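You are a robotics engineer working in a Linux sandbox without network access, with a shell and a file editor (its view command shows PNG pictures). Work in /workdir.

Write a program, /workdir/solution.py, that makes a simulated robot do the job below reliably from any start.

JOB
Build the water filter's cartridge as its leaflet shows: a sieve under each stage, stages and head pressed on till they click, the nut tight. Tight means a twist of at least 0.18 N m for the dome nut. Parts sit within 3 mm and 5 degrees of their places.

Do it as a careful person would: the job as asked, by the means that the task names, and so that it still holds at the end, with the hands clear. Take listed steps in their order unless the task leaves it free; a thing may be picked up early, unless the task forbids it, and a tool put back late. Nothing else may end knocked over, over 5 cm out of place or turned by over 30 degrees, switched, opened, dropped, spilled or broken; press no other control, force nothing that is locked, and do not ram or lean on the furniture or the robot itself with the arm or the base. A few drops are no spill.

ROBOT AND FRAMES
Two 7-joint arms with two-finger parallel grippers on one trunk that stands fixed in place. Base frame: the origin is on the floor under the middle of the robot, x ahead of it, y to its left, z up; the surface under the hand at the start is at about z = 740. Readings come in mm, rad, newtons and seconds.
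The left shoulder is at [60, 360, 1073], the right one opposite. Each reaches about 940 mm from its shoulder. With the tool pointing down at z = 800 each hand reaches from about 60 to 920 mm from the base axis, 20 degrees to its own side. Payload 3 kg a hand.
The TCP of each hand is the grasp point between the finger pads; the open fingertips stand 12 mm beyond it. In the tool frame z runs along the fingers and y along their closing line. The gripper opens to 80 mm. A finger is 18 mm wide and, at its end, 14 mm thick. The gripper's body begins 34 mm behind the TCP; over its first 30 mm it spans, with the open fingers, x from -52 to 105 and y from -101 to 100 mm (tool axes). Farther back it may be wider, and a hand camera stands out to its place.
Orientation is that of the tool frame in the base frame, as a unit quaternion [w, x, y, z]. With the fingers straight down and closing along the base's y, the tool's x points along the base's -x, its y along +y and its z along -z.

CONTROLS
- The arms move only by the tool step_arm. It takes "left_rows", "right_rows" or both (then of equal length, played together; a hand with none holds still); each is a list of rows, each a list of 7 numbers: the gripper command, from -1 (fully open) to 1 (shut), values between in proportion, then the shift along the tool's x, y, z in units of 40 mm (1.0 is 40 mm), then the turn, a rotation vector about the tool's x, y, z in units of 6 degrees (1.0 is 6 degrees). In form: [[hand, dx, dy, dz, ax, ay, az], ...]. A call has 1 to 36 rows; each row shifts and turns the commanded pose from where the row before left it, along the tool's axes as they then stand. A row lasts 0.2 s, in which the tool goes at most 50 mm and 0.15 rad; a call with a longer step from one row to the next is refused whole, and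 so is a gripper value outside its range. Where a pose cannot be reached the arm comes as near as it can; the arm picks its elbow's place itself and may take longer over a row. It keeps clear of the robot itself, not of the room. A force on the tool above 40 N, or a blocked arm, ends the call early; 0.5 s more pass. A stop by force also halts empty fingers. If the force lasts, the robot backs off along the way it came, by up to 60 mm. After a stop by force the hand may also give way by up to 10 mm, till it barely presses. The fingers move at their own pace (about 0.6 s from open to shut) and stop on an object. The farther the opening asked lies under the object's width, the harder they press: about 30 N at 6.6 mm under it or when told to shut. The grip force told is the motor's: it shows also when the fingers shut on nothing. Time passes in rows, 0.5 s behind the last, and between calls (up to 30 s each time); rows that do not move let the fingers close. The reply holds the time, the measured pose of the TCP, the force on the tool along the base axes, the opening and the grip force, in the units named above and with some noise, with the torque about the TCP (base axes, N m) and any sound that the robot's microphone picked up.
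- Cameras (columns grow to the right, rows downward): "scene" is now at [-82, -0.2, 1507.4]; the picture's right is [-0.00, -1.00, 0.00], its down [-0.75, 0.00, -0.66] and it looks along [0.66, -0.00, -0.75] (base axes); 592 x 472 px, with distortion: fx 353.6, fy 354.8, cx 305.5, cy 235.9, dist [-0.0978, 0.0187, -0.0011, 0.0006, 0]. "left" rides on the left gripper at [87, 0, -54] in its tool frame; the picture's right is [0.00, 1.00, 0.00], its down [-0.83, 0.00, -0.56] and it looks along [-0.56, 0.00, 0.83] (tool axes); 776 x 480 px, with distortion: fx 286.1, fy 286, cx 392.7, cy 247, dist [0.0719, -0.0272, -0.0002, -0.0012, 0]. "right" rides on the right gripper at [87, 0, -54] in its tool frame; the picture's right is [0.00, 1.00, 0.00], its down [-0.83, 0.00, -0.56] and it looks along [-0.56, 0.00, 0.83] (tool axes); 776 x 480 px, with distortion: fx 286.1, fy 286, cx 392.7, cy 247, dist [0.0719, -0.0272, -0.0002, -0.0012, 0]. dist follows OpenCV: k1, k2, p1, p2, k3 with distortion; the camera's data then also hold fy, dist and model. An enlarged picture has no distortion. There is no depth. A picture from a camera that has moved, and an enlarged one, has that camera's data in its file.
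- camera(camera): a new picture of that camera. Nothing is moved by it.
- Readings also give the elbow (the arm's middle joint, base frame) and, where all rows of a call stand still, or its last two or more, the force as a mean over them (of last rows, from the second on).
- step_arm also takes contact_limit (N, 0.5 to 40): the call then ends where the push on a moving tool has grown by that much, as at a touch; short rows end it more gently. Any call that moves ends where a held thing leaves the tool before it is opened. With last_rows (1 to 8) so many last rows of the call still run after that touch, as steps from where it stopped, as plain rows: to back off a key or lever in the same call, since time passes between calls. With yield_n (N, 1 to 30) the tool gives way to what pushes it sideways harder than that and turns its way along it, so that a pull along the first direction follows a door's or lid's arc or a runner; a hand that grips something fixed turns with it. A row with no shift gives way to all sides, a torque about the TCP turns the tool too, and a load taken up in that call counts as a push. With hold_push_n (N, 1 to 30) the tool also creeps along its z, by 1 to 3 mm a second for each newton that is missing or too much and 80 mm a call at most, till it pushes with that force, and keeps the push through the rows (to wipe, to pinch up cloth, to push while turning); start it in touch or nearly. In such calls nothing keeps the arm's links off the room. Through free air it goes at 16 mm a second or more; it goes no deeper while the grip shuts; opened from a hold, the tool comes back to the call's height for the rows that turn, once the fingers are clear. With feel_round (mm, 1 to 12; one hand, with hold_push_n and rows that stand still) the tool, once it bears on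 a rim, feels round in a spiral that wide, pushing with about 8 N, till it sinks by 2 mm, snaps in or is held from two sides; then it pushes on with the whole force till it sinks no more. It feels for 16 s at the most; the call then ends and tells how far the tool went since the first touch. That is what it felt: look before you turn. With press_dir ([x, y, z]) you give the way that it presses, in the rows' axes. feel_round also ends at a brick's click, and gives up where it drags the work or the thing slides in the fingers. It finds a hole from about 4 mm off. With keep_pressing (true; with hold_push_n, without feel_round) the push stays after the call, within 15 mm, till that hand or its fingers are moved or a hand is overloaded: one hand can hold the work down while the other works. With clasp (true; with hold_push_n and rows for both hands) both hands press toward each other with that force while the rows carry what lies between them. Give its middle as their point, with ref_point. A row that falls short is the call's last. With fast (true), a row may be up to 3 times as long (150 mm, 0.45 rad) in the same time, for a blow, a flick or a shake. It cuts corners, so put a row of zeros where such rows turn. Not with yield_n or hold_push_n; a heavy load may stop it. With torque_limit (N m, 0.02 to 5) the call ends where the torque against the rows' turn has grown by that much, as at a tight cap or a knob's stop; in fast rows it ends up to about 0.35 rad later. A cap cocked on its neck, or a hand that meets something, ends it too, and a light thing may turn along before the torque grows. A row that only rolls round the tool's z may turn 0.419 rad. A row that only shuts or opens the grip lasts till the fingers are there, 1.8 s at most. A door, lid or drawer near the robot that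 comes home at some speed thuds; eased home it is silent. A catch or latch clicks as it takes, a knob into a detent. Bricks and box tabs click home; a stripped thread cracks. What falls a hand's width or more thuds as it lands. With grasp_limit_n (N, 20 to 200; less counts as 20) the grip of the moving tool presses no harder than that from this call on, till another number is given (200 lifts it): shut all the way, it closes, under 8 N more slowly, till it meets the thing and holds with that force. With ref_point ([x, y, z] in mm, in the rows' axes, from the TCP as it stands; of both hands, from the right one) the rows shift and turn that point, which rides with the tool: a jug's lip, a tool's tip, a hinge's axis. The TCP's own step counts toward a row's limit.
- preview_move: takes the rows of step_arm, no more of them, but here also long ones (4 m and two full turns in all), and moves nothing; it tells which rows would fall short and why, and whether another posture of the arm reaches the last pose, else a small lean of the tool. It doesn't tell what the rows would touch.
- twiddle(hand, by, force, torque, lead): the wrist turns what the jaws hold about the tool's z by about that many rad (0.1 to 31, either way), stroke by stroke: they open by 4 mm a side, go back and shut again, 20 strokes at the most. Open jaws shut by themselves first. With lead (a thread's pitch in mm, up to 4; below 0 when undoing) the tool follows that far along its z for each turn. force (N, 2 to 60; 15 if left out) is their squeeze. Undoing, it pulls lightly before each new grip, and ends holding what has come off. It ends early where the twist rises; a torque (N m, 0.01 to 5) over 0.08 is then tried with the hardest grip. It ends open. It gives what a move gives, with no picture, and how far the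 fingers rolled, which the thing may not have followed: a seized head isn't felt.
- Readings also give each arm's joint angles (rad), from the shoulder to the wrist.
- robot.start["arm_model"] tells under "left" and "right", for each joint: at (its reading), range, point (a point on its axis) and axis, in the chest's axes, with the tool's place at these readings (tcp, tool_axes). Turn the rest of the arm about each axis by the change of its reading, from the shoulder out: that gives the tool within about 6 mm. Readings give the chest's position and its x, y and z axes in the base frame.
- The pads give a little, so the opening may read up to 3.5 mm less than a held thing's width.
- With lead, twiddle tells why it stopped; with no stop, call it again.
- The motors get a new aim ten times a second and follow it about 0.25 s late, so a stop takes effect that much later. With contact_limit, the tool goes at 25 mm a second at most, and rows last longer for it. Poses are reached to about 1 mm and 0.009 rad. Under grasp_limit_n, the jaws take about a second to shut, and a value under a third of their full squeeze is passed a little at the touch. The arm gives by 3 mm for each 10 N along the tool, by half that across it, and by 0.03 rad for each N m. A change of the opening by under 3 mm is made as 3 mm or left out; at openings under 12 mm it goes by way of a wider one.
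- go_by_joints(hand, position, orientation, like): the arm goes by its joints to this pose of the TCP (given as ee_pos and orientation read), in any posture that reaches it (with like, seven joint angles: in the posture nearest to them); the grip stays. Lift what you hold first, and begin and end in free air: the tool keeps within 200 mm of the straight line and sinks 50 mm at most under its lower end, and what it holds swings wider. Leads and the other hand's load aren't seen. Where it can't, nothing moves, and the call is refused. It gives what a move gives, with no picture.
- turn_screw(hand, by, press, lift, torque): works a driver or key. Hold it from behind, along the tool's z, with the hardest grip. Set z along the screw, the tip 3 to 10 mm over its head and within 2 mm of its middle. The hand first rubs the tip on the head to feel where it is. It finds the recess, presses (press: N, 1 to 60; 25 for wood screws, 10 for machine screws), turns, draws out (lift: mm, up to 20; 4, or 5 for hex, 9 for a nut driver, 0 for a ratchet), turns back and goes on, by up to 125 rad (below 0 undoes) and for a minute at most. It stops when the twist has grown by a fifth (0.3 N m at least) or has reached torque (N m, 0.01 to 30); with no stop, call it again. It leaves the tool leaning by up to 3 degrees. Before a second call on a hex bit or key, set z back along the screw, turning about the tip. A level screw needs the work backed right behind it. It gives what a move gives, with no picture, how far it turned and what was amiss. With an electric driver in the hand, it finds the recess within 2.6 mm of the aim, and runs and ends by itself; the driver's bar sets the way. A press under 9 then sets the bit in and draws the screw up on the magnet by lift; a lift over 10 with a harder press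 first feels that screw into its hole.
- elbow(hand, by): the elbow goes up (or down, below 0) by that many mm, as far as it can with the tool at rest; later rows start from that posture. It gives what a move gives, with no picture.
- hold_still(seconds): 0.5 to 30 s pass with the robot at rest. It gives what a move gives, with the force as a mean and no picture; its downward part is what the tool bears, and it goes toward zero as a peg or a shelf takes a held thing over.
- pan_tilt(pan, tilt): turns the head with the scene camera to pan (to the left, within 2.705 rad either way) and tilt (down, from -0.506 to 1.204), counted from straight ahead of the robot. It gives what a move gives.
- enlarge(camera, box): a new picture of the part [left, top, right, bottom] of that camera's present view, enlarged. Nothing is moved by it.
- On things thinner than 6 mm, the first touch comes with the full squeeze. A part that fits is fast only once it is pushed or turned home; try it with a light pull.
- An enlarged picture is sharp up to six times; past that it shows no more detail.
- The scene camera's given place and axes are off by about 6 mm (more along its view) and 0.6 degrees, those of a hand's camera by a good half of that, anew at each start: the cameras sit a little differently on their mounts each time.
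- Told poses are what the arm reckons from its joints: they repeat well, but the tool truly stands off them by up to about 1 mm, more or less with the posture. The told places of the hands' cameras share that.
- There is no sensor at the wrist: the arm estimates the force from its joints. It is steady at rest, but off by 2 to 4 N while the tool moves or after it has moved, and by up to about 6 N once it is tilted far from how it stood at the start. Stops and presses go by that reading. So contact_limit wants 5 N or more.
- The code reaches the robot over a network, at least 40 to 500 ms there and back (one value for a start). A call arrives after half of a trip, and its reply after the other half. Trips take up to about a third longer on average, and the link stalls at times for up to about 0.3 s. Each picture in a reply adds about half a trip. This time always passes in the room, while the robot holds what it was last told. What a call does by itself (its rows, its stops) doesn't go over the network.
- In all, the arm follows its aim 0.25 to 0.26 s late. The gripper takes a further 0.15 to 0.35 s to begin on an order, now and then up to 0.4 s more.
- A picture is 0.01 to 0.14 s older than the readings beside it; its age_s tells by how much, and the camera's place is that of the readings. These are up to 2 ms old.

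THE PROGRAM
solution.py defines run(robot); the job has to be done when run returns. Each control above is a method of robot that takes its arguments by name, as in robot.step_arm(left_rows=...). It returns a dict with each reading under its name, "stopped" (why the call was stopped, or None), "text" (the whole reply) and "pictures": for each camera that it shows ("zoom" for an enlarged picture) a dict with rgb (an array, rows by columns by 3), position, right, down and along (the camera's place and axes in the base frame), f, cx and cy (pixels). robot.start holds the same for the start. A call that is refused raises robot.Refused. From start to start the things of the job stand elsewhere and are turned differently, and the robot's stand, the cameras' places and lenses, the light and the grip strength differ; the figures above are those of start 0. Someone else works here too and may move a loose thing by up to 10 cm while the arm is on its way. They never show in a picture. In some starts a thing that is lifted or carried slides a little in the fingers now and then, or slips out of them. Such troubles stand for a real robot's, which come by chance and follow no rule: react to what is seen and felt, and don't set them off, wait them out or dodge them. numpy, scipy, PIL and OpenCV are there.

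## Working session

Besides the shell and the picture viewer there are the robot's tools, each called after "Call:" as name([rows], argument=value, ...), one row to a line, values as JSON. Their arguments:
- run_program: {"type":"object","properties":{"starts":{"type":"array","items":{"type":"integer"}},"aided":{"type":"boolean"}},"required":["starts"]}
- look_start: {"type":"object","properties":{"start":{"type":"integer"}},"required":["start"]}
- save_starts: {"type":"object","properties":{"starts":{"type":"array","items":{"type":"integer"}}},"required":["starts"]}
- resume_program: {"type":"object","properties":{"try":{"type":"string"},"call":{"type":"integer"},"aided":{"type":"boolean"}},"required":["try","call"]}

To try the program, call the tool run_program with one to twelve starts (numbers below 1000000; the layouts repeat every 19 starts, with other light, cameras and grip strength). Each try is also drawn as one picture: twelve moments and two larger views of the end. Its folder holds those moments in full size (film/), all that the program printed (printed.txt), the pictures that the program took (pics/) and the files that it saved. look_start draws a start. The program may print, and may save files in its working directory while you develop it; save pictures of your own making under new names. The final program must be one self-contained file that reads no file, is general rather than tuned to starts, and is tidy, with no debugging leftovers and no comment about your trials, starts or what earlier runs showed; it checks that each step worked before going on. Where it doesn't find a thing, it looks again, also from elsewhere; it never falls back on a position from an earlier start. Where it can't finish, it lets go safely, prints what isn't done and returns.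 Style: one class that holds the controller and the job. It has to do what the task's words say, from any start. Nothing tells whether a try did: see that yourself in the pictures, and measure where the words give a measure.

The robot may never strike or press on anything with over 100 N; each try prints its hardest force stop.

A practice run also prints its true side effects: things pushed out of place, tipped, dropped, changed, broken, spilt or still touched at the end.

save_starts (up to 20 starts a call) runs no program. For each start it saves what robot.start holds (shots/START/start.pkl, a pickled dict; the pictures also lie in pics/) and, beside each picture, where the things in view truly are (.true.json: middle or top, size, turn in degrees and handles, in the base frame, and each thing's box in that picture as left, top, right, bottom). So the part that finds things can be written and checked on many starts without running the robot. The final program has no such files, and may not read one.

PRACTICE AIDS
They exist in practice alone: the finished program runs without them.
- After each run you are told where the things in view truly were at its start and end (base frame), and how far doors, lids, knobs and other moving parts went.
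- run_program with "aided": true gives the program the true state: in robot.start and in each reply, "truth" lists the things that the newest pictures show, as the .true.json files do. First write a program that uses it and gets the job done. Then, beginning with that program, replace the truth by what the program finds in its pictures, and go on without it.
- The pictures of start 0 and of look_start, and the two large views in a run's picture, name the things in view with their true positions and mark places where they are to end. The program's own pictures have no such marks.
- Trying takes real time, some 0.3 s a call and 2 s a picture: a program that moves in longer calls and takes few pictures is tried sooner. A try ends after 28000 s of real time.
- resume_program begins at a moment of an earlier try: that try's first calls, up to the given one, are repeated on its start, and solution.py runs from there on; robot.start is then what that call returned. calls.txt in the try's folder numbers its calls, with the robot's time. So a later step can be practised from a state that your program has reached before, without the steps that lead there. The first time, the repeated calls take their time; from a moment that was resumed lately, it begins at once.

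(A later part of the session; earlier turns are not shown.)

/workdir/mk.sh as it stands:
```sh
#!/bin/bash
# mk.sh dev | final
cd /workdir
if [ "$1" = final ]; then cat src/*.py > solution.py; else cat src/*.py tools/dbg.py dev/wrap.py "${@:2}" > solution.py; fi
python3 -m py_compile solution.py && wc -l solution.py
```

```bash
cd /workdir && cat src/a_shapes.py src/b_fit.py
```

```text
"""Builds the water filter's cartridge on its stone cage, step by step as the leaflet shows.

Lengths are in mm. A pose is a 4 x 4 matrix in the base frame. A part's own frame has
its origin in the middle of its foot and z along its axis, toward its top.
"""
from functools import lru_cache
from itertools import islice
from types import SimpleNamespace as Record

import cv2
import numpy as np
from scipy.ndimage import gaussian_filter1d
from scipy.spatial import ConvexHull
from scipy.spatial.transform import Rotation

X, Y, Z = np.eye(3)
HANDS = ("left", "right")
OTHER = {"left": "right", "right": "left"}
DOWN = np.diag([-1., 1., -1.])
TABLE, BOARD = 740, 752

# The stages from the bottom up (leaflet steps 3, 5, 7 and 9), with the colours of their fillings.
STAGES = {"clay stage": "red", "sand stage": "yellow", "zeolite stage": "green", "carbon stage": "black"}


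def spigot():
    return [(19.5, 10, "purple"), (19.5, 0, "purple"), (23.2, 0, "purple"), (24.5, 1.2, "purple")]


def socket(floor, colour):
    return [(29, floor + 14.4, "purple"), (28.4, floor + 15, "purple"), (26.6, floor + 15, "purple"),
            (25.1, floor + 13.5, "purple"), (25.1, floor, colour), (0, floor, None)]


# Half sections of the parts: radius, height, and the colour of the face that begins there.
SECTIONS = {
    "cage": [(0, 0, None), (61.9, 0, None), (61.9, 44, "purple"), (29, 50, "purple")] + socket(50, "purple"),
    "sieve": [(0, 0, "white"), (23.7, 0, "white"), (23.7, 2, "white"), (6, 2, "white"), (6, 11.5, "white"),
              (5, 12.5, "white"), (0, 12.5, None)],
    "head": [(0, 10, "purple")] + spigot() + [
        (24.5, 10, "purple"), (28.85, 10, "purple"), (28.85, 23.9, "purple"), (27.9, 24.9, "purple"),
        (4.95, 25, "white"), (4.95, 81.7, "white"), (3.9, 83, "white"), (0, 83, None)],
    "seal": [(6.5, 0, "blue"), (20.9, 0, "blue"), (20.9, 4.6, "blue"), (20.5, 5, "blue"), (6.5, 5, "blue"),
             (5.5, 4, "blue"), (5.5, 1, "blue")],
    "dome": [(8, 0, "white"), (28.2, 0, "white"), (28.9, .9, "white"), (28.95, 24, "white"), (27.3, 32, "white"),
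             (23.2, 39.3, "white"), (16, 44, "white"), (5.6, 45.2, None), (5.6, 2, None)],
    "nut": [(5.9, 0, "white"), (9.85, 0, "white"), (9.85, 9.3, "white"), (9.4, 10, "white"), (5.25, 10, None),
            (5.25, .6, "white")],
    **{name: [(0, 10, colour)] + spigot() + [(24.5, 10, colour), (29, 10, colour), (29, 30.5, "purple")]
       + socket(30.5, colour) for name, colour in STAGES.items()},
}
WING = np.array([(9.5, 2.7), (18.15, 4.8), (20.85, 11.5), (19.1, 20.5), (13.1, 20.5), (7.4, 10)])
WING_HALF = 2.13


# ---------------------------------------------------------------- poses

def unit(v):
    return v / np.maximum(np.linalg.norm(v, axis=-1, keepdims=True), 1e-9)


def turn(axis, degrees):
    return cv2.Rodrigues(np.radians(degrees) * np.asarray(axis, float))[0]


def pose(point=(0, 0, 0), rotation=None):
    result = np.eye(4)
    result[:3, 3] = point
    if rotation is not None:
        result[:3, :3] = rotation
    return result


def place(frame, points):
    return np.asarray(points, float) @ frame[:3, :3].T + frame[:3, 3]


def local(frame, points):
    return (np.asarray(points, float) - frame[:3, 3]) @ frame[:3, :3]


def nudged(frame, step):
    """The frame after a small shift and turn, both along its own axes."""
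    return frame @ pose(step[:3], cv2.Rodrigues(np.array(step[3:], float))[0])


def raised(frame, height):
    return pose(height * Z) @ frame


def backed(frame, length):
    return frame @ pose(-length * Z)


def step_between(a, b):
    """The shift and the rotation vector, along a's axes, that lead from pose a to pose b."""
    return np.r_[local(a, b[:3, 3]), cv2.Rodrigues(a[:3, :3].T @ b[:3, :3])[0][:, 0]]


def path(stops, stride, bend):
    """Poses along the straight lines from stop to stop, at most stride mm and bend rad apart."""
    poses = []
    for a, b in zip(stops, stops[1:]):
        step = step_between(a, b)
        count = int(max(np.linalg.norm(step[:3]) / stride, np.linalg.norm(step[3:]) / bend)) + 1
        poses += [nudged(a, step * (i + 1) / count) for i in range(count)]
    return poses


def angle(a, b):
    return float(np.degrees(np.arccos(np.clip(unit(a) @ unit(b), -1, 1))))


def swing(a, b):
    """The shortest rotation that takes direction a to direction b."""
    axis = np.cross(a, b)
    return turn(unit(axis) if np.linalg.norm(axis) > 1e-6 else X, angle(a, b))


# ---------------------------------------------------------------- shapes

def distance_map(polygon):
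    """Signed distance to a flat polygon, on a grid of 0.2 mm that begins at (0, -10)."""
    mask = np.zeros((550, 400), np.uint8)
    corners = np.array([(-5 if r == 0 else r, z + 10) for r, z in polygon]) * 5
    cv2.fillPoly(mask, [np.round(corners * 16).astype(np.int32)], 1, shift=4)
    return (cv2.distanceTransform(1 - mask, cv2.DIST_L2, 5) - cv2.distanceTransform(mask, cv2.DIST_L2, 5)) / 5


def look_up(grid, r, z):
    r_in, z_in = np.minimum(r, 79), np.clip(z, -10, 99)
    inside = grid[(z_in * 5 + 50.5).astype(int), (r_in * 5 + .5).astype(int)]
    return inside + np.hypot(r - r_in, z - z_in)


def ring(r, z, spacing):
    """Points round a circle, and the outward direction at each."""
    count = max(int(2 * np.pi * r / spacing), 14)
    a = (np.arange(count) + .3) * 2 * np.pi / count
    out = np.stack([np.cos(a), np.sin(a), 0 * a], 1)
    return r * out + z * Z, out


def between(a, b, spacing):
    count = max(int(np.linalg.norm(b - a) / spacing + .5), 1)
    return a + np.outer((np.arange(count) + .5) / count, b - a)


@lru_cache(None)
def shape(kind):
    """A part's model: its creases (point, tangent, the normals on both sides, how well it
    shows), coloured points on its skin, its side faces, and its distance maps."""
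    corners = np.array([c[:2] for c in SECTIONS[kind]], float)
    colours = [c[2] for c in SECTIONS[kind]]
    ends = np.roll(corners, -1, 0)
    normals = unit(ends - corners)[:, ::-1] * (1, -1)
    spacing = 1.5 if kind == "nut" else 2.5
    grain = {"nut": .7, "cage": 2}.get(kind, 1.2)
    creases, skin, skin_colours = [], [], []

    def add_crease(points, tangent, before, after, shows):
        creases.append(np.hstack([points] + [np.broadcast_to(v, points.shape) for v in (tangent, before, after)]
                                 + [np.full((len(points), 1), shows)]))

    def add_skin(points, colour):
        skin.append(points)
        skin_colours.extend([colour] * len(points))

    for i, (r, z) in enumerate(corners):
        if r > 0 and (colours[i] or colours[i - 1]):
            points, out = ring(r, z, spacing)
            before, after = (n[0] * out + n[1] * Z for n in (normals[i - 1], normals[i]))
            bend = angle(before[0], after[0])
            shows = 1 if colours[i] != colours[i - 1] else .5 if bend > 60 else .25 if bend > 40 else 0
            add_crease(points, np.cross(Z, out), before, after, shows)
        if r + ends[i, 0] > 0:
            for r_skin, z_skin in between(corners[i], ends[i], grain):
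                add_skin(ring(r_skin, z_skin, grain)[0], colours[i])
    if kind == "nut":
        block = np.mgrid[-22:22:grain, -WING_HALF:WING_HALF:7j, 0:22:grain].reshape(3, -1).T
        add_skin(block[look_up(distance_map(WING), abs(block[:, 0]), block[:, 2]) < 0], "white")
        for side in (1, -1):
            outline = np.insert(WING, 1, 0, 1) * (side, 1, 1)
            rims = side * np.cross(unit(np.diff(outline, axis=0)), Y)
            for i, rim in enumerate(rims):
                a, b = outline[i:i + 2]
                for face in (Y, -Y):
                    add_crease(between(a, b, spacing) + WING_HALF * face, unit(b - a), rim, face, .5)
                if i:
                    add_crease(between(a - WING_HALF * Y, a + WING_HALF * Y, spacing), Y, rims[i - 1], rim, .25)
    skin = np.vstack(skin)
    creases = np.vstack(creases)
    sides = [(a, b, n) for a, b, n, colour in zip(corners, ends, normals, colours) if colour and n[0] > .3]
    names, middle = list(dict.fromkeys(skin_colours)), creases[:, 2].max() / 2 * Z
    hull = skin[ConvexHull(skin).vertices]
    return Record(creases=creases, sides=sides, spacing=spacing, cell=1.5 * grain,
                  skin=skin, colours=names, skin_colours=np.array([names.index(c) for c in skin_colours]),
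                  body=distance_map(corners), wing=distance_map(WING) if kind == "nut" else None,
                  height=2 * middle[2], middle=middle, radius=np.linalg.norm(creases[:, :2], axis=1).max(),
                  reach=np.linalg.norm(skin - middle, axis=1).max(), hull=hull[::len(hull) // 150 + 1])


def distance(kind, points):
    """Signed distance to a solid in its own frame: a part (its name), a ball (its radius) or a box
    (its two corners)."""
    if isinstance(kind, int):
        return np.linalg.norm(points, axis=-1) - kind
    if isinstance(kind, tuple):
        low, high = np.asarray(kind, float)
        gap = np.maximum(low - points, points - high)
        return np.linalg.norm(np.maximum(gap, 0), axis=-1) + np.minimum(gap.max(-1), 0)
    model, (x, y, z) = shape(kind), np.moveaxis(points, -1, 0)
    result = look_up(model.body, np.hypot(x, y), z)
    if model.wing is not None:
        result = np.minimum(result, np.maximum(look_up(model.wing, abs(x), z), abs(y) - WING_HALF))
    return result


def surface(kind, spacing=20):
    """Points on the outside of a solid, in its own frame."""
    if isinstance(kind, str):
        return shape(kind).hull
    if isinstance(kind, int):
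        return kind * unit(surface(((-30, -30, -30), (30, 30, 30))))
    lines = [np.linspace(low, high, int((high - low) / spacing) + 2) for low, high in zip(*kind)]
    points = np.stack(np.meshgrid(*lines), -1).reshape(-1, 3)
    return points[distance(kind, points) > -.01]


RAY = np.r_[.8:6:.8, 6:90:1.8]


def in_sight(kind, frame, points, eye, blockers):
    """Which of the part's points (own frame) the eye sees past the part itself and the blockers."""
    rays = points[:, None] + RAY[:, None] * unit(local(frame, eye) - points)[:, None]
    seen = distance(kind, rays).min(1) > -.45
    for solid, at in blockers:
        rays_there = place(np.linalg.inv(at) @ frame, rays[seen, 2::2])
        seen[seen] = distance(solid, rays_there).min(1, initial=9) > .3
    return seen


def outline(kind, frame, eye, blockers=(), thin=1):
    """The edges of a part that show from the eye: points, tangents (own frame) and weights."""
    model, e = shape(kind), local(frame, eye)
    points, tangents, before, after, shows = np.split(model.creases[::thin], (3, 6, 9, 12), 1)
    front = [np.sum(n * (e - points), 1) > 0 for n in (before, after)]
    weights = np.where(front[0] != front[1], 1, shows[:, 0] * front[0])
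    points, tangents, weights = [points], [tangents], [weights]
    for a, b, (n_r, n_z) in model.sides:
        cosine = (n_r * a[0] + n_z * (a[1] - e[2])) / (n_r * np.hypot(*e[:2]) + 1e-9)
        if abs(cosine) < 1 and np.linalg.norm(b - a) > 2:
            for bearing in np.arctan2(e[1], e[0]) + np.arccos(cosine) * np.array([1, -1]):
                plane = np.array([[np.cos(bearing), np.sin(bearing), 0], Z])
                line = between(a, b, model.spacing * thin) @ plane
                points.append(line)
                tangents.append(np.tile(unit(b - a) @ plane, (len(line), 1)))
                weights.append(np.ones(len(line)))
    points, tangents, weights = map(np.concatenate, (points, tangents, weights))
    keep = weights > 0
    keep[keep] = in_sight(kind, frame, points[keep], eye, blockers)
    return points[keep], tangents[keep], weights[keep]


# ---------------------------------------------------------------- fitting shapes to pictures

def pixels(view, points):
    x, y, depth = np.moveaxis(local(view.frame, points), -1, 0)
    depth = np.maximum(depth, 1)
    return np.stack([view.cx + view.f * x / depth, view.cy + view.f * y / depth], -1).astype(np.float32)


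def sample(view, points, image=None):
    """The picture's values at a grid of points in space."""
    at = pixels(view, points)
    return cv2.remap(view.rgb if image is None else image, at[..., 0], at[..., 1], cv2.INTER_LINEAR,
                     borderMode=cv2.BORDER_REPLICATE)


def in_picture(view, points, margin=3):
    at = pixels(view, points)
    return np.all((at > margin) & (at < np.array(view.rgb.shape[1::-1]) - margin), -1)


def match_edges(view, kind, frame, reach):
    """Seeks each edge of the part across its line, about reach mm far. Gives the edge points, the
    directions sought in, the offsets found, the edges' weights and how good each find is (0 to 1)."""
    eye = view.frame[:3, 3]
    points, tangents, weights = outline(kind, frame, eye, view.blockers)
    points, tangents = place(frame, points), tangents @ frame[:3, :3].T
    keep = in_picture(view, points) & (weights >= (.5 if reach > 1.2 else 0))
    points, tangents, weights = points[keep], tangents[keep], weights[keep]
    across = unit(np.cross(points - eye, tangents))
    if not len(points):
        return points, across, weights, weights, weights
    pixel = np.linalg.norm(frame[:3, 3] - eye) / view.f
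    step = max(reach / 10, .06)
    offsets = np.arange(-30, 31) * step
    strip = points[:, None] + offsets[:, None] * across[:, None]
    along = shape(kind).spacing * np.array([-.4, -.2, 0, .2, .4])
    profile = np.mean([sample(view, strip + a * tangents[:, None]) for a in along], 0)
    blur = max(1.2 * step, .7 * pixel)
    slope = np.linalg.norm(gaussian_filter1d(profile, blur / step, axis=1, order=1), axis=2)
    slope *= np.hypot(blur, pixel) / step * 2.5
    peaks = np.pad((slope[:, 1:-1] >= slope[:, :-2]) & (slope[:, 1:-1] > slope[:, 2:]), ((0, 0), (1, 1)))
    merit = peaks * slope ** 2 / (slope ** 2 + .5 ** 2) * np.exp(-.5 * (offsets / reach) ** 2)
    rows, best = np.arange(len(points)), np.clip(merit.argmax(1), 1, len(offsets) - 2)
    low, mid, high = (slope[rows, best + k] for k in (-1, 0, 1))
    found = offsets[best] + step * np.clip(.5 * (high - low) / np.maximum(2 * mid - low - high, 1e-6), -.5, .5)
    return points, across, found, weights, merit.max(1)


def solve_step(jacobian, found, weights, reach, damping):
    """A damped least-squares step that lets stray edges count little."""
    step = np.zeros(jacobian.shape[1])
    for scale in (2 * reach, reach, .5 * reach, .35 * reach):
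        w = weights / (1 + ((found - jacobian @ step) / scale) ** 2)
        step = np.linalg.solve(jacobian.T @ (jacobian * w[:, None]) + np.diag(damping), jacobian.T @ (w * found))
    return step


COARSE = (3, 2.5, 2, 1.5, 1.1)
FINE = (1.1, .8, .6, .4, .3, .3)


def fit(view, kind, frame, reaches=COARSE + FINE, fixed=""):
    """Refines a part's pose on a picture, but for the fixed ones of its shifts (xyz) and turns (XYZ). Gives
    the pose, the share of its edges found, and by how many mm of edge the finds outweigh the misses."""
    middle, fixed = pose(shape(kind).middle), fixed + {"nut": "", "cage": "XYZ"}.get(kind, "Z")
    damping = [1e9 if way in fixed else 30 if way.isupper() else .03 for way in "xyzXYZ"]
    for reach in reaches:
        points, across, found, weights, merit = match_edges(view, kind, frame, reach)
        points, across = local(frame @ middle, points), across @ frame[:3, :3]
        step = solve_step(np.hstack([across, np.cross(points, across)]), found, weights * merit, reach, damping)
        frame = nudged(frame @ middle, step) @ np.linalg.inv(middle)
    return frame, weights @ merit / (weights.sum() + 5), weights @ (merit - .3) * shape(kind).spacing


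def fit_stack(view, stack):
    """The shift that brings a stack of parts onto its picture, and the share of edges found."""
    shift, blockers = np.zeros(3), view.blockers
    for reach in COARSE + FINE:
        moved, rows = [(kind, pose(shift) @ frame) for kind, frame in stack], []
        for i, (kind, frame) in enumerate(moved):
            view.blockers = blockers + moved[i + 1:]
            rows.append(match_edges(view, kind, frame, reach)[1:])
        across, found, weights, merit = map(np.concatenate, zip(*rows))
        shift += solve_step(across, found, weights * merit, reach, [.03, .03, .3])
    view.blockers = blockers
    return shift, weights @ merit / (weights.sum() + 5)


def fit_mount(views, cage):
    """From pictures of the cage out of several directions: the error of the camera's told pose, the
    cage's pose, and the least share of edges found in a picture."""
    error = np.eye(4)
    for reach in (5, 4, 3, 3) + COARSE + FINE:
        rows = []
        for view in views:
            view.frame = view.told @ error
            points, across, found, weights, merit = match_edges(view, "cage", cage, reach)
            at, normal = local(view.frame, points), across @ view.frame[:3, :3]
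            rows.append((np.hstack([across, -normal, -np.cross(at, normal)]), found, weights, merit))
        jacobian, found, weights, merit = map(np.concatenate, zip(*rows))
        step = solve_step(jacobian, found, weights * merit, reach, [.01, .01, 1e6] + [.3] * 3 + [2e4] * 3)
        cage, error = pose(cage[:3, 3] + step[:3]), nudged(error, step[3:])
    return error, cage, min(weights @ merit / (weights.sum() + 5) for _, _, weights, merit in rows)


def as_view(picture, error):
    """A picture without distortion, with its camera's pose put right by the mount's error. The
    values are square roots of the brightness, so that edges in shadow count like those in light."""
    axes = np.stack([picture[k] for k in ("right", "down", "along")], 1)
    told = pose(picture["position"], Rotation.from_matrix(axes).as_matrix())
    rgb, f, cx, cy = (picture[k] for k in ("rgb", "f", "cx", "cy"))
    if "dist" in picture:
        lens = np.array([[f, 0, cx], [0, picture["fy"], cy], [0, 0, 1]])
        rgb = cv2.undistort(rgb, lens, np.array(picture["dist"], float), None,
                            np.array([[f, 0, cx], [0, f, cy], [0, 0, 1]]))
    return Record(rgb=np.sqrt(rgb.astype(np.float32) + 8), told=told, frame=told @ error, f=f, cx=cx, cy=cy,
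                  blockers=[], known=np.zeros(rgb.shape[:2], np.float32))


def cover(view, solids, margin=0):
    """Marks the places in the picture that show these known things, and margin pixels round them."""
    for solid, at in solids:
        points = place(at, surface(solid))
        points = points[local(view.frame, points)[:, 2] > 15]
        if len(points):
            rim = cv2.convexHull(pixels(view, points).astype(np.int32))
            cv2.polylines(cv2.fillConvexPoly(view.known, rim, 1), [rim], True, 1, 2 * margin + 1)
```

```bash
cd /workdir && cat src/c_find.py src/d_arm.py src/e_grips.py
```

```text
# ---------------------------------------------------------------- finding parts by their colours

# Each colour's tones (warmth, purpleness, lightness) with their spreads. Shiny walls mirror the wood.
PALETTE = {
    "wood": [(.39, -.02, -.05, .07, .02, .2), (.28, -.01, .12, .06, .015, .12)],
    "table": [(-.39, .02, -.05, .07, .025, .3)],
    "white": [(-.05, .035, .25, .1, .025, .25), (.13, .025, -.02, .1, .02, .25)],
    "purple": [(-.22, .26, -.1, .08, .08, .4), (.03, .21, -.3, .12, .07, .35)],
    "red": [(.5, .22, -.4, .17, .07, .3), (.65, .09, -.35, .17, .04, .3)],
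    "yellow": [(.66, -.14, -.2, .15, .045, .3)],
    "green": [(-.1, -.18, -.3, .09, .055, .3), (.28, -.13, -.35, .12, .035, .3)],
    "black": [(-.08, .04, -.95, .16, .045, .3), (.4, -.01, -.8, .18, .03, .2)],
    "blue": [(-1.05, .07, -.35, .2, .05, .3)],
}
FAIR, SURE = .42, .62  # marks of a find that is to be believed, and of one that needs no further search


def tones(rgb):
    red, green, blue = np.moveaxis(2 * np.log(rgb), -1, 0)
    return np.stack([red - blue, (red + blue) / 2 - green, (red + green + blue) / 3], -1)


def colour_cast(rgb):
    """The picture's exposure and tint, judged by the wood and the table top in it."""
    seen = tones(cv2.resize(rgb, (80, 50), interpolation=cv2.INTER_AREA)).reshape(-1, 1, 3)
    known = np.array([PALETTE[name][0][:3] for name in ("wood", "table")])
    cast = np.array([.2, -.045, 5.05])
    for width in (.2, .12, .07):
        off = seen - cast - known
        weights = np.exp(-.5 * np.sum((off / (width, width / 3, .4)) ** 2, -1, keepdims=True))
        cast += np.sum(off * weights, (0, 1)) / (weights.sum() + 40)
    return cast


def colours_at(view, points):
    """For a grid of points in space: how surely the picture shows each colour there. "open" tells
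    where it shows anything that is not known yet."""
    cell = np.linalg.norm(np.diff(pixels(view, points[len(points) // 2, :2]), axis=0))
    seen = tones(sample(view, points, cv2.GaussianBlur(view.rgb, (0, 0), .4 * np.clip(cell, 1, 9))))
    seen -= colour_cast(view.rgb)
    likely = {name: sum((1 + np.sum(((seen - t[:3]) / t[3:]) ** 2, -1) / 8) ** -5.5 / np.prod(t[3:]) for t in entries)
              for name, entries in PALETTE.items()}
    likely["open"] = sum(likely.values()) + .01
    likely["black"] = likely["black"] + .7 * likely["white"]  # the carbon's top mirrors the lamps
    scale = in_picture(view, points, 0) * (1 - sample(view, points, view.known)) / likely["open"]
    return {name: (value * scale).astype(np.float32) for name, value in likely.items()}


def window(view, point, reach, cell):
    """A square grid about a point, across the line of sight."""
    axes = swing(view.frame[:3, 2], point - view.frame[:3, 3]) @ view.frame[:3, :3]
    half = int(reach / cell)
    down, right = np.mgrid[-half:half + 1, -half:half + 1][..., None] * cell
    return Record(frame=pose(view.frame[:3, 3], axes), f=np.linalg.norm(point - view.frame[:3, 3]) / cell,
                  cx=half, cy=half, points=point + right * axes[:, 0] + down * axes[:, 1])


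def paint(grid, kind, frame):
    """The colours that the part would show in the grid's cells, as a mask for each."""
    model = shape(kind)
    points = place(frame, model.skin)
    order = np.argsort(-(points @ grid.frame[:3, 2]))
    size = len(grid.points)
    column, row = np.clip(pixels(grid, points[order]) + 1.5, 0, size + 1).astype(int).T
    image = np.full((size + 2, size + 2), -1)
    image[row, column] = model.skin_colours[order]
    return {name: (image[1:-1, 1:-1] == i).astype(np.float32) for i, name in enumerate(model.colours) if name}


def likeness(view, kind, frame):
    """How far the picture has the part's colours where the part would show them (0 to 1)."""
    model = shape(kind)
    grid = window(view, place(frame, model.middle), model.reach + 2, model.cell)
    seen, masks = colours_at(view, grid.points), paint(grid, kind, frame)
    found = np.array([np.sum(seen[name] * mask) for name, mask in masks.items()])
    areas = np.array([np.sum(seen["open"] * mask) for mask in masks.values()])
    return float(np.exp((areas @ np.log(found / (areas + 1) + .01) - 15) / (areas.sum() + 5)))


def shows(view, point):
    """Whether a point lies in a part of the picture that nothing known covers."""
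    return in_picture(view, point) and sample(view, point[None, None], view.known)[0, 0] < .5


def unlike(kind, a, b):
    """By how many degrees two poses of a part differ."""
    wings = min(angle(a[:3, 0], side * b[:3, 0]) for side in (1, -1)) if kind == "nut" else 0
    return max(angle(a[:3, 2], b[:3, 2]), wings)


def at_height(view, point, height):
    """The point at this height that the camera sees in line with the given one."""
    eye = view.frame[:3, 3]
    return eye + (point - eye) * (height - eye[2]) / (point[2] - eye[2])


def seek(view, kind, guesses, slack, tries, belief=lambda frame: 1):
    """Slides each guess of a part's pose to where the colours agree best, and fits the most promising
    ones to the edges. Gives the best find, with its pose and a mark for it (0 to 1)."""
    model = shape(kind)
    point = place(guesses[0], model.middle)
    wide, tight = (window(view, point, model.reach + more, model.cell) for more in (slack + 4, 4))
    seen = colours_at(view, wide.points)
    gains = {name: value - seen["open"] * (.2 if name in STAGES.values() else .5) for name, value in seen.items()}

    def slid(frame):
        score = sum(cv2.matchTemplate(gains[name], mask, cv2.TM_CCORR) for name, mask in paint(tight, kind, frame).items())
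        row, column = np.unravel_index(score.argmax(), score.shape)
        middle = place(frame, model.middle)
        target = at_height(view, wide.points[row + tight.cy, column + tight.cx], middle[2])
        return Record(score=score.max(), frame=pose(target - middle) @ frame)

    def fitted(start, reaches):
        frame, share, evidence = fit(view, kind, start, reaches)
        area = sum(np.sum(gains[name] * mask) for name, mask in paint(wide, kind, frame).items())
        score = max(evidence, 0) * max(area, 1) ** .5 * belief(frame)
        return Record(score=score, frame=frame, share=share * belief(frame))

    def ranked(finds):
        return sorted(finds, key=lambda find: -find.score)

    starts = [slid(guesses[0]).frame]
    for find in ranked(map(slid, guesses[1:])):
        if len(starts) < tries and all(unlike(kind, find.frame, other) > 16 for other in starts):
            starts.append(find.frame)
    finds = [fitted(start, COARSE + FINE) for start in starts + guesses[:1]]
    shake, middle = np.random.default_rng(0), pose(model.middle)
    for size, count in ((1, 3), (.7, 2), (.4, 1)):
        for find in ranked(finds)[:count]:
            for step in shake.normal(0, size, (4, 6)) * np.r_[1.5, 1.5, 1.5, [0 if kind == "cage" else .13] * 3]:
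                start = nudged(find.frame @ middle, step) @ np.linalg.inv(middle)
                finds.append(fitted(slid(start).frame if size == 1 else start, COARSE[2:] + FINE))
    best = ranked(finds)[0]
    return Record(kind=kind, frame=best.frame, score=best.score, mark=best.share * likeness(view, kind, best.frame) ** .5)


@lru_cache(None)
def attitudes(kind, step=15):
    """The ways that a part can lie in, upright first."""
    found = []
    for tilt in range(0, {"cage": 0, "seal": 45, "nut": 140, "head": 140}.get(kind, 180) + 1, step):
        for heading in np.linspace(0, 360, max(round(360 * np.sin(np.radians(tilt)) / step), 1), endpoint=False):
            spins = range(0, 180, step) if kind == "nut" else [0]
            found += [turn(Z, heading) @ turn(X, tilt) @ turn(Z, spin) for spin in spins]
    return [r for r in found if kind != "nut" or abs(r[2, 0]) < .5]


def recognise(view, kind, point, floor, slack=25, hint=()):
    """Seeks a part that lies near a point, any way round. floor gives the ground's height under points."""
    model = shape(kind)

    def gap(frame):
        points = place(frame, model.hull)
        return np.min(points[:, 2] - floor(points))

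    def resting(rotation):
        frame = pose(point - rotation @ model.middle, rotation)
        return pose(at_height(view, point, point[2] - gap(frame)) - point) @ frame

    def belief(frame):
        leeway = 8 if kind == "seal" else 0  # it lies on a block
        fair = np.exp(-.5 * (max(abs(gap(frame) - leeway / 2) - leeway / 2 - 5, 0) / 8) ** 2)
        return fair * (1 if frame[2, 2] > .7 else .9)

    return seek(view, kind, [*hint, *map(resting, attitudes(kind))], slack, 14, belief)


def confirm(view, kind, guesses, fixed="", belief=lambda frame: 1):
    """Fits a part that is expected in one of some poses, the likeliest first. Gives the best find."""
    finds = []
    for guess in guesses:
        frame, share, _ = fit(view, kind, guess, fixed=fixed)
        finds.append(Record(kind=kind, frame=frame, mark=share * likeness(view, kind, frame) ** .5 * belief(frame)))
        if finds[-1].mark > SURE:
            break
    return max(finds, key=lambda find: find.mark)


def levelled(view, found, expected=Z):
    """A find's pose. Where its axis is about the expected one, it is fitted anew with just that axis."""
    axis, middle = found.frame[:3, 2], pose(shape(found.kind).middle)
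    if angle(axis, expected) > 3:
        return found.frame
    start = pose(place(found.frame, middle[:3, 3]), swing(axis, expected) @ found.frame[:3, :3])
    return fit(view, found.kind, start @ np.linalg.inv(middle), FINE, "XY")[0]


CELL = 2.5


def plan_of(views, height):
    """The colours on a level grid over the table, put together from all views."""
    x, y = np.mgrid[230:1050:CELL, -800:800:CELL]
    points = np.stack([x, y, np.full_like(x, height)], -1)
    seen = [colours_at(view, points) for view in views]
    return points, {name: np.max([colours[name] for colours in seen], 0) for name in seen[0]}


def largest_patch(mask, width):
    """The outline of a mask's largest patch that is wider than width mm, as (row, column) points."""
    mask = cv2.morphologyEx(mask.astype(np.uint8), cv2.MORPH_OPEN, np.ones((int(width / CELL) | 1,) * 2))
    outlines = cv2.findContours(mask, cv2.RETR_EXTERNAL, cv2.CHAIN_APPROX_NONE)[0]
    if not outlines:
        raise RuntimeError("the table and the board are not in sight")
    return max(outlines, key=cv2.contourArea)[:, 0, ::-1]


def find_table(views):
    """The outline of the table top, as far as it shows."""
    points, seen = plan_of(views, TABLE)
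    return cv2.convexHull(points[tuple(largest_patch(seen["table"] > .6, 12).T)][:, :2].astype(np.float32))


def within(outline, points):
    """Which points of a plan lie inside an outline."""
    corners = (outline[:, 0] - points[0, 0, :2]) / CELL
    return cv2.fillConvexPoly(np.zeros(points.shape[:2], np.float32), corners[:, ::-1].astype(np.int32), 1)


def find_board(views, table):
    """The parts board as a box. Its frame lies in the middle of its top, with y along its length."""
    points, seen = plan_of(views, BOARD)
    rim = points[tuple(largest_patch(seen["wood"] * within(table, points) > .5, 25).T)]
    middle, size, heading = cv2.minAreaRect(rim[:, :2].astype(np.float32))
    x, y = np.sort(size) / 2 + 2
    return ((-x, -y, TABLE - BOARD), (x, y, 0)), pose([*middle, BOARD], turn(Z, (heading + 45) % 90 - 45))


def find_leaflet(views, board, side):
    """The leaflet that leans back behind one half of the board: its foot is where the table top ends."""
    depths = board[0][1][0] + np.arange(0., 100)
    x, y = np.meshgrid(depths, np.arange(-190, 190, 5.), indexing="ij")
    lines = []
    for heading in range(-6, 7):
        frame = board[1] @ pose([0, side * 230, TABLE - BOARD], turn(Z, heading))
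        table = np.max([colours_at(view, place(frame, np.stack([x, y, 0 * x], -1)))["table"] for view in views], 0)
        drop = -gaussian_filter1d(table.mean(1), 2, order=1)
        lines.append((drop.max(), frame @ pose(depths[drop.argmax()] * X, turn(Y, 28))))
    return ((0, -260, -5), (60, 260, 305)), max(lines, key=lambda line: line[0])[1]


def strongest_spot(views, table, colour, size):
    """Where the views show most of a colour that is not known yet: how much, the point and the view."""
    spots = []
    for view in views:
        points, seen = plan_of([view], BOARD + size)
        amount = cv2.GaussianBlur(cv2.medianBlur(seen[colour], 3) ** 2 * within(table, points), (0, 0), size / CELL)
        amount /= 1 + np.sum((points - view.frame[:3, 3])[..., :2] ** 2, -1) / 700 ** 2
        spots.append((amount.max(), points.reshape(-1, 3)[amount.argmax()], view))
    return max(spots, key=lambda spot: spot[0])


# ---------------------------------------------------------------- the arm's kinematics

def arm_from(readings, hand):
    """The arm's joints as screws in the base frame."""
    model = readings["arm_model"][hand]
    chest = pose(readings["chest position"], np.transpose(readings["chest axes"]))
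    axes = unit(np.array(model["axis"]) @ chest[:3, :3].T)
    tool = chest @ pose(model["tcp"], Rotation.from_matrix(np.transpose(model["tool_axes"])).as_matrix())
    return Record(at=np.array(model["at"]), limits=np.array(model["range"]).T, points=place(chest, model["point"]),
                  axes=axes, cross=np.cross(np.eye(3), axes[:, None]), tool=tool, side=1 if hand == "left" else -1)


def forward(arm, joints):
    """The tool's pose, and a point on each joint's axis with that axis."""
    a = (joints - arm.at)[:, None, None]
    moves = np.tile(np.eye(4), (7, 1, 1))
    moves[:, :3, :3] += np.sin(a) * arm.cross + (1 - np.cos(a)) * (arm.cross @ arm.cross)
    moves[:, :3, 3] = arm.points - (moves[:, :3, :3] @ arm.points[..., None])[..., 0]
    for i in range(1, 7):
        moves[i] = moves[i - 1] @ moves[i]
    points, axes = ((moves[:, :3, :3] @ v[..., None])[..., 0] for v in (arm.points, arm.axes))
    return moves[6] @ arm.tool, points + moves[:, :3, 3], axes


def follow(arm, joints, poses):
    """The joint angles at each pose of a path, or None where the arm cannot go along it with ease."""
    low = np.minimum(np.maximum(arm.limits[0] + .1, [-9, -9, -9, .62, -9, -9, -9]), joints - .01)
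    high = np.maximum(arm.limits[1] - .1, joints + .01)
    track = []
    for goal in poses:
        before = joints
        for _ in range(8):
            tool, points, axes = forward(arm, joints)
            error = (step_between(tool, goal).reshape(2, 3) @ tool[:3, :3].T / [[300], [1]]).ravel()
            if abs(error).max() < .004:
                break
            jacobian = np.hstack([np.cross(axes, tool[:3, 3] - points) / 300, axes])
            joints = joints + jacobian @ np.linalg.solve(jacobian.T @ jacobian + 1e-4 * np.eye(6), error)
        if abs(error).max() > .004 or abs(joints - before).max() > .7 or any(joints < low) or any(joints > high):
            return None
        track.append(joints)
    return track


LINK_RADII = (46, 46, 48, 46, 50, 52, 54, 42, 42, 58, 60, 70, 30, 30)


def links(arm, joints):
    """The middles of balls that fill the wrist and the forearm, whose bulge is on the arm's inner side."""
    tool, points, axes = forward(arm, joints)
    wrist, back, bulge = points[4], arm.side * axes[4], -arm.side * axes[5]
    column = place(tool, np.outer([-125, -165, -207, -245], Z))
    forearm = [wrist + a * back + b * bulge for a, b in ((0, 0), (0, 78), (70, 80), (140, 70), (210, 35), (280, 0))]
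    return np.vstack([column, (column[2] + wrist) / 2, forearm, points[3], place(tool, [(60, 0, -122), (-60, 0, -122)])])


def fingers(opening):
    half = opening / 2
    return [((-x, min(side * half, side * (half + thick)), near), (x, max(side * half, side * (half + thick)), far))
            for side in (1, -1) for x, thick, near, far in ((9, 14, -8, 12), (10, 21, -17, -8), (11, 27, -34, -17))]


HAND_BODY = [((-22, -101, -50), (22, 101, -34)), ((-31, -101, -100), (31, 101, -50)),
             ((-52, -18, -90), (-30, 18, -48)), ((30, -26, -100), (105, 26, -54))]


@lru_cache(None)
def hand_points(opening):
    """Points on the fingers and the hand's body (tool frame), and the room that each is to keep."""
    near = np.vstack([surface(box, 7) for box in fingers(opening)])
    far = np.vstack([surface(box, 13) for box in HAND_BODY])
    return np.vstack([near, far]), np.r_[np.full(len(near), 1.5), np.full(len(far), 6)]


def clearance(solids, points, room=0):
    """For each set of points: the least room that is left over to any of the solids."""
    gaps = [np.min(distance(solid, local(at, points)) - room, -1) for solid, at in solids]
    return np.min(gaps + [np.full(np.shape(points)[:-2], 999.)], 0)


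# ---------------------------------------------------------------- ways to hold the parts

ORDER = [kind for stage in STAGES for kind in ("sieve", stage)] + ["head", "seal", "dome", "nut"]
ON_STUD = {"seal": 25, "dome": 30, "nut": 75.2}  # heights of their places above the head's foot
PITCH = 1.5
TIGHT = .32  # N m, safely over the 0.18 that is asked
ANY_SPIN, ANY_LEAN = range(0, 360, 15), range(-170, 171, 5)

# For each kind: the height of the spot that is gripped, how far beyond the TCP it lies, the width
# there, the tool's spins about the part and its leans about the closing line, and the leans with
# which the part can go onto the cartridge. The other grips serve to stand a part up.
GRIPS = {
    "sieve": [(8, 7, 11, ANY_SPIN, [0], [0]), (1, 4, 47.5, ANY_SPIN, [a for a in ANY_LEAN if abs(a) > 45], [])],
    "head": [(51, 4, 10, ANY_SPIN, ANY_LEAN, range(-35, 11))],
    "seal": [(4, 2, 39, ANY_SPIN, [0], [0])],
    "dome": [(18, 4, 58, ANY_SPIN, ANY_LEAN, range(-35, 11))],
    "nut": [(6.5, 7, 19, (0, 180), [0], [0]), (11.5, 4, 41.7, (90, 270), ANY_LEAN, [])],
    **{name: [(32, 4, 58, ANY_SPIN, ANY_LEAN, range(-35, 11))] for name in STAGES},
}


def squared(kind, frame):
    """The same pose, with a round part turned about its axis so that its y is level."""
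    if kind == "nut":
        return frame
    axis = frame[:3, 2] * (-1 if kind == "seal" and frame[2, 2] < 0 else 1)
    level = unit(np.cross(Z, axis)) if angle(axis, Z) > 1 else unit(np.cross(axis, X))
    foot = place(frame, shape(kind).middle) - axis * shape(kind).middle[2]
    return pose(foot, np.stack([np.cross(level, axis), level, axis], 1))


def alike(kind, frame, like):
    """The same pose of a part, named so that its axes lie nearest to those of another."""
    frame = squared(kind, frame)
    if kind == "nut":
        return frame if frame[:3, 0] @ like[:3, 0] > 0 else frame @ pose(rotation=turn(Z, 180))
    return pose(frame[:3, 3], swing(like[:3, 2], frame[:3, 2]) @ like[:3, :3])


def tool_on(frame, grip, floor):
    """The tool's pose for a grip on a part, lifted so that the fingertips clear the floor; None if
    the pads would then miss the spot."""
    spot = place(frame, grip.height * Z)
    tool = backed(pose(spot, frame[:3, :3] @ turn(Z, grip.spin) @ turn(Y, grip.lean) @ DOWN), grip.sink)
    tips = place(tool, surface(fingers(grip.opening)[0], 7) * [[[1, 1, 1]], [[1, -1, 1]]]).reshape(-1, 3)
    tool = raised(tool, max(np.max(floor(tips) + 1.8 - tips[:, 2]), 0))
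    x, _, z = local(tool, spot)
    return tool if abs(x) < 7.6 and z < 9.9 else None


def grips_on(kind, frame):
    """The grips on a part that come from above."""
    for height, sink, width, spins, leans, final in GRIPS[kind]:
        for spin in spins:
            for lean in leans:
                x, y, z = (frame[:3, :3] @ turn(Z, spin) @ turn(Y, lean) @ DOWN).T
                if z[2] < -.5 and abs(y[2]) < .6:
                    yield Record(height=height, sink=sink, width=width, opening=min(width + 22, 80), spin=spin,
                                 lean=lean, final=lean in final, slope=angle(z, -Z), x=x, y=y)


def heading_of(vector):
    return float(np.degrees(np.arctan2(vector[1], vector[0])))


def wrapped(degrees):
    return (degrees + 180) % 360 - 180
```

```bash
cd /workdir && cat dev/wrap.py dev/resume.py dev/env.py tools/dbg.py; ls runs
```

```text
# ======== development wrapper (not part of the final program)
import time as _time, pickle as _pickle, traceback as _tb
np.set_printoptions(precision=1,suppress=True,linewidth=200)
_LOG=open('log.txt','w'); _IMS=[]; _B=[None]; _T0=_time.time(); _N=[0]; _V=[]
def log(*a): print(f'[{_B[0].now["time"] if _B[0] else 0:.0f}s c{_N[0]}]',*a,file=_LOG,flush=True)
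def _keep(view,tag,**k):
    _V.append(dict(tag=tag,call=_N[0],jpg=cv2.imencode('.jpg',np.clip(view.rgb**2-8+.5,0,255).astype(np.uint8),[1,93])[1],view={a:b for a,b in vars(view).items() if a not in('rgb','known')},known=cv2.imencode('.png',view.known.astype(np.uint8))[1],**k))
_seek=seek
def seek(view,kind,guesses,slack,tries,*a):
    f=_seek(view,kind,guesses,slack,tries,*a); who=_tb.extract_stack()[-2].name
    who=[x.name for x in _tb.extract_stack() if x.name not in('recognise','seek','<genexpr>','<listcomp>','g')][-1]
    log(f'  seek#{len(_IMS)} {who} {kind} mark {f.mark:.2f} score {f.score:.0f} at',f.frame[:3,3],'tilt',round(angle(f.frame[:3,2],Z),1),'vs guess',f.frame[:3,3]-guesses[0][:3,3])
    _IMS.append(label(overlay(view,kind,f.frame,240),f'{len(_IMS)} {who}\n{kind} {f.mark:.2f}')); _keep(view,who,kind=kind,frame=f.frame,guess=guesses[0],n=len(_IMS)-1)
    return f
_cf=confirm
def confirm(view,kind,guesses,*a):
    f=_cf(view,kind,guesses,*a); who=[x.name for x in _tb.extract_stack() if x.name not in('confirm','g')][-1]
    log(f'  conf#{len(_IMS)} {who} {kind} mark {f.mark:.2f} at',f.frame[:3,3],'tilt',round(angle(f.frame[:3,2],Z),1),'vs guess',f.frame[:3,3]-guesses[0][:3,3],round(unlike(kind,f.frame,guesses[0])))
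    _IMS.append(label(overlay(view,kind,f.frame,240),f'{len(_IMS)} {who}\n{kind} {f.mark:.2f}')); _keep(view,who,kind=kind,frame=f.frame,guess=guesses[0],n=len(_IMS)-1)
    return f
_fs=fit_stack; _FS=[]
def fit_stack(view,stack):
    r=_fs(view,stack); _FS.append((r[1],view,[(k,pose(r[0])@f) for k,f in stack])); return r
_fm=fit_mount
def fit_mount(views,cage):
    r=_fm(views,cage); log('mount',r[0][:3,3],np.degrees(step_between(np.eye(4),r[0])[3:]).round(2).tolist(),r[1][:3,3],round(r[2],2))
    for v in views: _IMS.append(label(overlay(v,'cage',r[1],240),f'{len(_IMS)} mount')); _keep(v,'mount',frame=cage)
    return r
import functools as _ft
def _wrap(name,after=None):
    f=getattr(CartridgeBuilder,name)
    def g(self,*a,**k):
        _B[0]=self; t=_time.process_time()
        if not after: log(name,*[x.kind if hasattr(x,'kind') else x for x in a if isinstance(x,str) or hasattr(x,'kind')])
        try: r=f(self,*a,**k)
        except RuntimeError as e:
            if not getattr(e,'told',0): e.told=1; log('!!',name,e)
            raise
        if after: after(self,r,a,k,_time.process_time()-t)
        return r
    g.__name__=name; setattr(CartridgeBuilder,name,g)
def _call(s,r,a,k,t):
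    _N[0]+=1
    if a[0]=='step_arm':
        h='left' if 'left_rows' in k else 'right'
        log('    step',h[0],len(k[h+'_rows']),{x:y for x,y in k.items() if 'rows' not in x} or '',s.tool(h)[:3,3],'F',np.array(r[h+'_ft_force']),'Mz',r['left_moment'][2],r['right_moment'][2],'w',r[h+'_grip_width'],round(r[h+'_grasp_force']),r.get('heard') or '',(r['stopped'] or '').replace('the force on the tool changed by as much as was asked','touch').split(';')[0][:130])
    elif a[0]!='enlarge': log('   ',a[0],r['stopped'])
_wrap('call',_call)
_wrap('plan',lambda s,r,a,k,t: log(' plan',a[0].kind,r.hand,'spin',r.grip.spin,'lean',r.grip.lean,'slope',round(r.grip.slope),'heading',round(heading_of(r.grip.y)-90),'tilt',r.tilt,'spare',r.how['spare'],f'{t:.1f}s'))
_wrap('see_load',lambda s,r,a,k,t: log(' load',s.held[a[0]].frame[:3,3],'axis',s.held[a[0]].frame[:3,2].round(3).tolist()))
def _tower(s,r,a,k,t):
    q,v,st=max(_FS,key=lambda x:x[0]); _FS.clear(); log(f' tower#{len(_IMS)}',st[-1][0],st[-1][1][:3,3],round(q,2))
    _IMS.append(label(overlay(v,*st[-1],240),f'{len(_IMS)} tower {q:.2f}')); _keep(v,'tower',stack=st,n=len(_IMS)-1)
_wrap('fit_tower',_tower)
_wrap('see_nut',lambda s,r,a,k,t: log(' nut above seat',round(r,2)))
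_wrap('map_table',lambda s,r,a,k,t: log(' board',s.board[0][1],s.board[1][:2,3],round(heading_of(s.board[1][:3,0]),1),[(l[1][:2,3],round(heading_of(l[1][:3,1])-90,1)) for l in s.leaflets]))
for _n in('survey','pick','set_down','lay_in','press_on','slip_on','push_home','start_nut','tighten','check_top','find_tower','calibrate'): _wrap(_n)
_wrap('forget',lambda s,r,a,k,t: _tb.extract_stack()[-3].name=='drop_gone' and log('!gone',a[0].kind,a[0].frame[:3,3]))
def _add(s,r,a,k,t):
    log('DONE' if r else 'FAILED',a[0].__name__,*a[1:]); _K[0]+=1
    _STATE[_N[0]]={k:_pickle.dumps(v) for k,v in {**vars(s),'skip':_K[0]}.items() if k not in('robot','now','tried')}
_STATE={}; _K=[0]; _wrap('persist',_add)
_run=run
def run(robot):
    try: _run(robot)
    except Exception: log(_tb.format_exc()); print(_tb.format_exc()[-700:])
    log('real',round(_time.time()-_T0),'cpu',round(_time.process_time()))
    for i in range(0,len(_IMS),48): sheet(_IMS[i:i+48],8,f'sheet{i//48}.jpg')
    _pickle.dump(_V,open('views.pkl','wb')); _pickle.dump(_STATE,open('state.pkl','wb'))
# resume.py RUNDIR [call]  -> writes /tmp/res.py for ./mk.sh dev /tmp/res.py
import sys,pickle,base64,zlib
S=pickle.load(open(f'/workdir/runs/{sys.argv[1]}/state.pkl','rb'))
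print({k:len(pickle.loads(v['tower'])) for k,v in S.items()})
if len(sys.argv)>2:
    n=int(sys.argv[2]); blob=base64.b85encode(zlib.compress(pickle.dumps(S[n])))
    open('/tmp/res.py','w').write(f'''
import base64,zlib
def _restore(robot):
    b=CartridgeBuilder.__new__(CartridgeBuilder); b.robot,b.now=robot,robot.start; _N[0]={n}
    b.tried=[]; b.tower_lost=False; b.skip=10
    for k,v in _pickle.loads(zlib.decompress(base64.b85decode({blob!r}))).items(): setattr(b,k,_pickle.loads(v))
    _B[0]=b; _K[0]=b.skip
    return b
def _run(robot): _restore(robot).build()
''')
import pickle,glob,time,sys,json
exec(''.join(open(f).read() for f in sorted(glob.glob('/workdir/src/*.py')))); exec(open('/workdir/tools/dbg.py').read())
np.set_printoptions(precision=2,suppress=True,linewidth=200)
STARTS=(19,21,22,23,24,29,30,32,33,36,37)
KIND={'sieve disc':'sieve','rubber seal':'seal','ceramic dome':'dome','clay bead stage':'clay stage','sand stage':'sand stage','zeolite stage':'zeolite stage','carbon stage':'carbon stage','cartridge head':'head','dome nut':'nut','mineral stone cage':'cage'}
def load(s): return pickle.load(open(f'/workdir/runs/011_start{s}/data.pkl','rb'))
def pic(p): return dict(p,rgb=cv2.imdecode(p['rgb'],1))
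def find(D,w): return [t for t in D['truth'] if w in t['name']]
def scene_of(D):
    t=find(D,'board')[0]; B=pose(t['centre'][:2]+[752],turn(Z,t['yaw']+90))
    def floor(p):
        l=local(B,p); return np.where((abs(l[...,0])<140)&(abs(l[...,1])<340),752.,740.)
    L=[(((0,-230,0),(4,230,305)),pose(l['centre'][:2]+[740],turn(Z,l['yaw']+90))@pose([-96.5,0,0],turn(Y,29))) for l in find(D,'leaflet')]
    return B,floor,L
def views_of(run):
    V=pickle.load(open(f'/workdir/runs/{run}/views.pkl','rb')); out=[]
    for d in V:
        v=Record(**d['view']); v.rgb=np.sqrt(cv2.imdecode(d['jpg'],1).astype(np.float32)+8); v.known=cv2.imdecode(d['known'],0).astype(np.float32)
        out.append(Record(**{k:x for k,x in d.items() if k not in('view','jpg','known')},v=v))
    return out
def overlay(view,kind,frame,n=380,col=(0,255,0)):
    im=np.clip(view.rgb**2-8,0,255).astype(np.uint8).copy();h,w=im.shape[:2]
    if frame is not None:
        P,T,W=outline(kind,frame,view.frame[:3,3],view.blockers)
        for (u,v),ww in zip(pixels(view,place(frame,P)),W):
            if abs(u)<5000 and abs(v)<5000: cv2.circle(im,(int(u*16),int(v*16)),int(20*ww**.5*480/n*.8),col,-1,cv2.LINE_AA,4)
    m=min(h,w)
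    return cv2.resize(im[(h-m)//2:(h+m)//2,(w-m)//2:(w+m)//2],(n,n),interpolation=cv2.INTER_AREA)[::-1,::-1].copy()
def sheet(ims,cols,path):
    while len(ims)%cols: ims.append(np.zeros_like(ims[0]))
    cv2.imwrite(path,np.vstack([np.hstack(ims[i:i+cols]) for i in range(0,len(ims),cols)])[...,::-1])
def label(im,t):
    for k,l in enumerate(t.split('\n')):
        cv2.putText(im,l,(2,13+14*k),0,.42,(0,0,0),3,cv2.LINE_AA);cv2.putText(im,l,(2,13+14*k),0,.42,(255,255,0),1,cv2.LINE_AA)
    return im
002_start6
003_start6
004_start6
005_start6
006_start6
007_start6
008_start6
009_start6
010_start6
011_start19
011_start21
011_start22
011_start23
011_start24
011_start29
011_start30
011_start32
011_start33
011_start36
011_start37
012_start25
013_start20
013_start25
014_start20
015_start20
016_start20
017_start20
```

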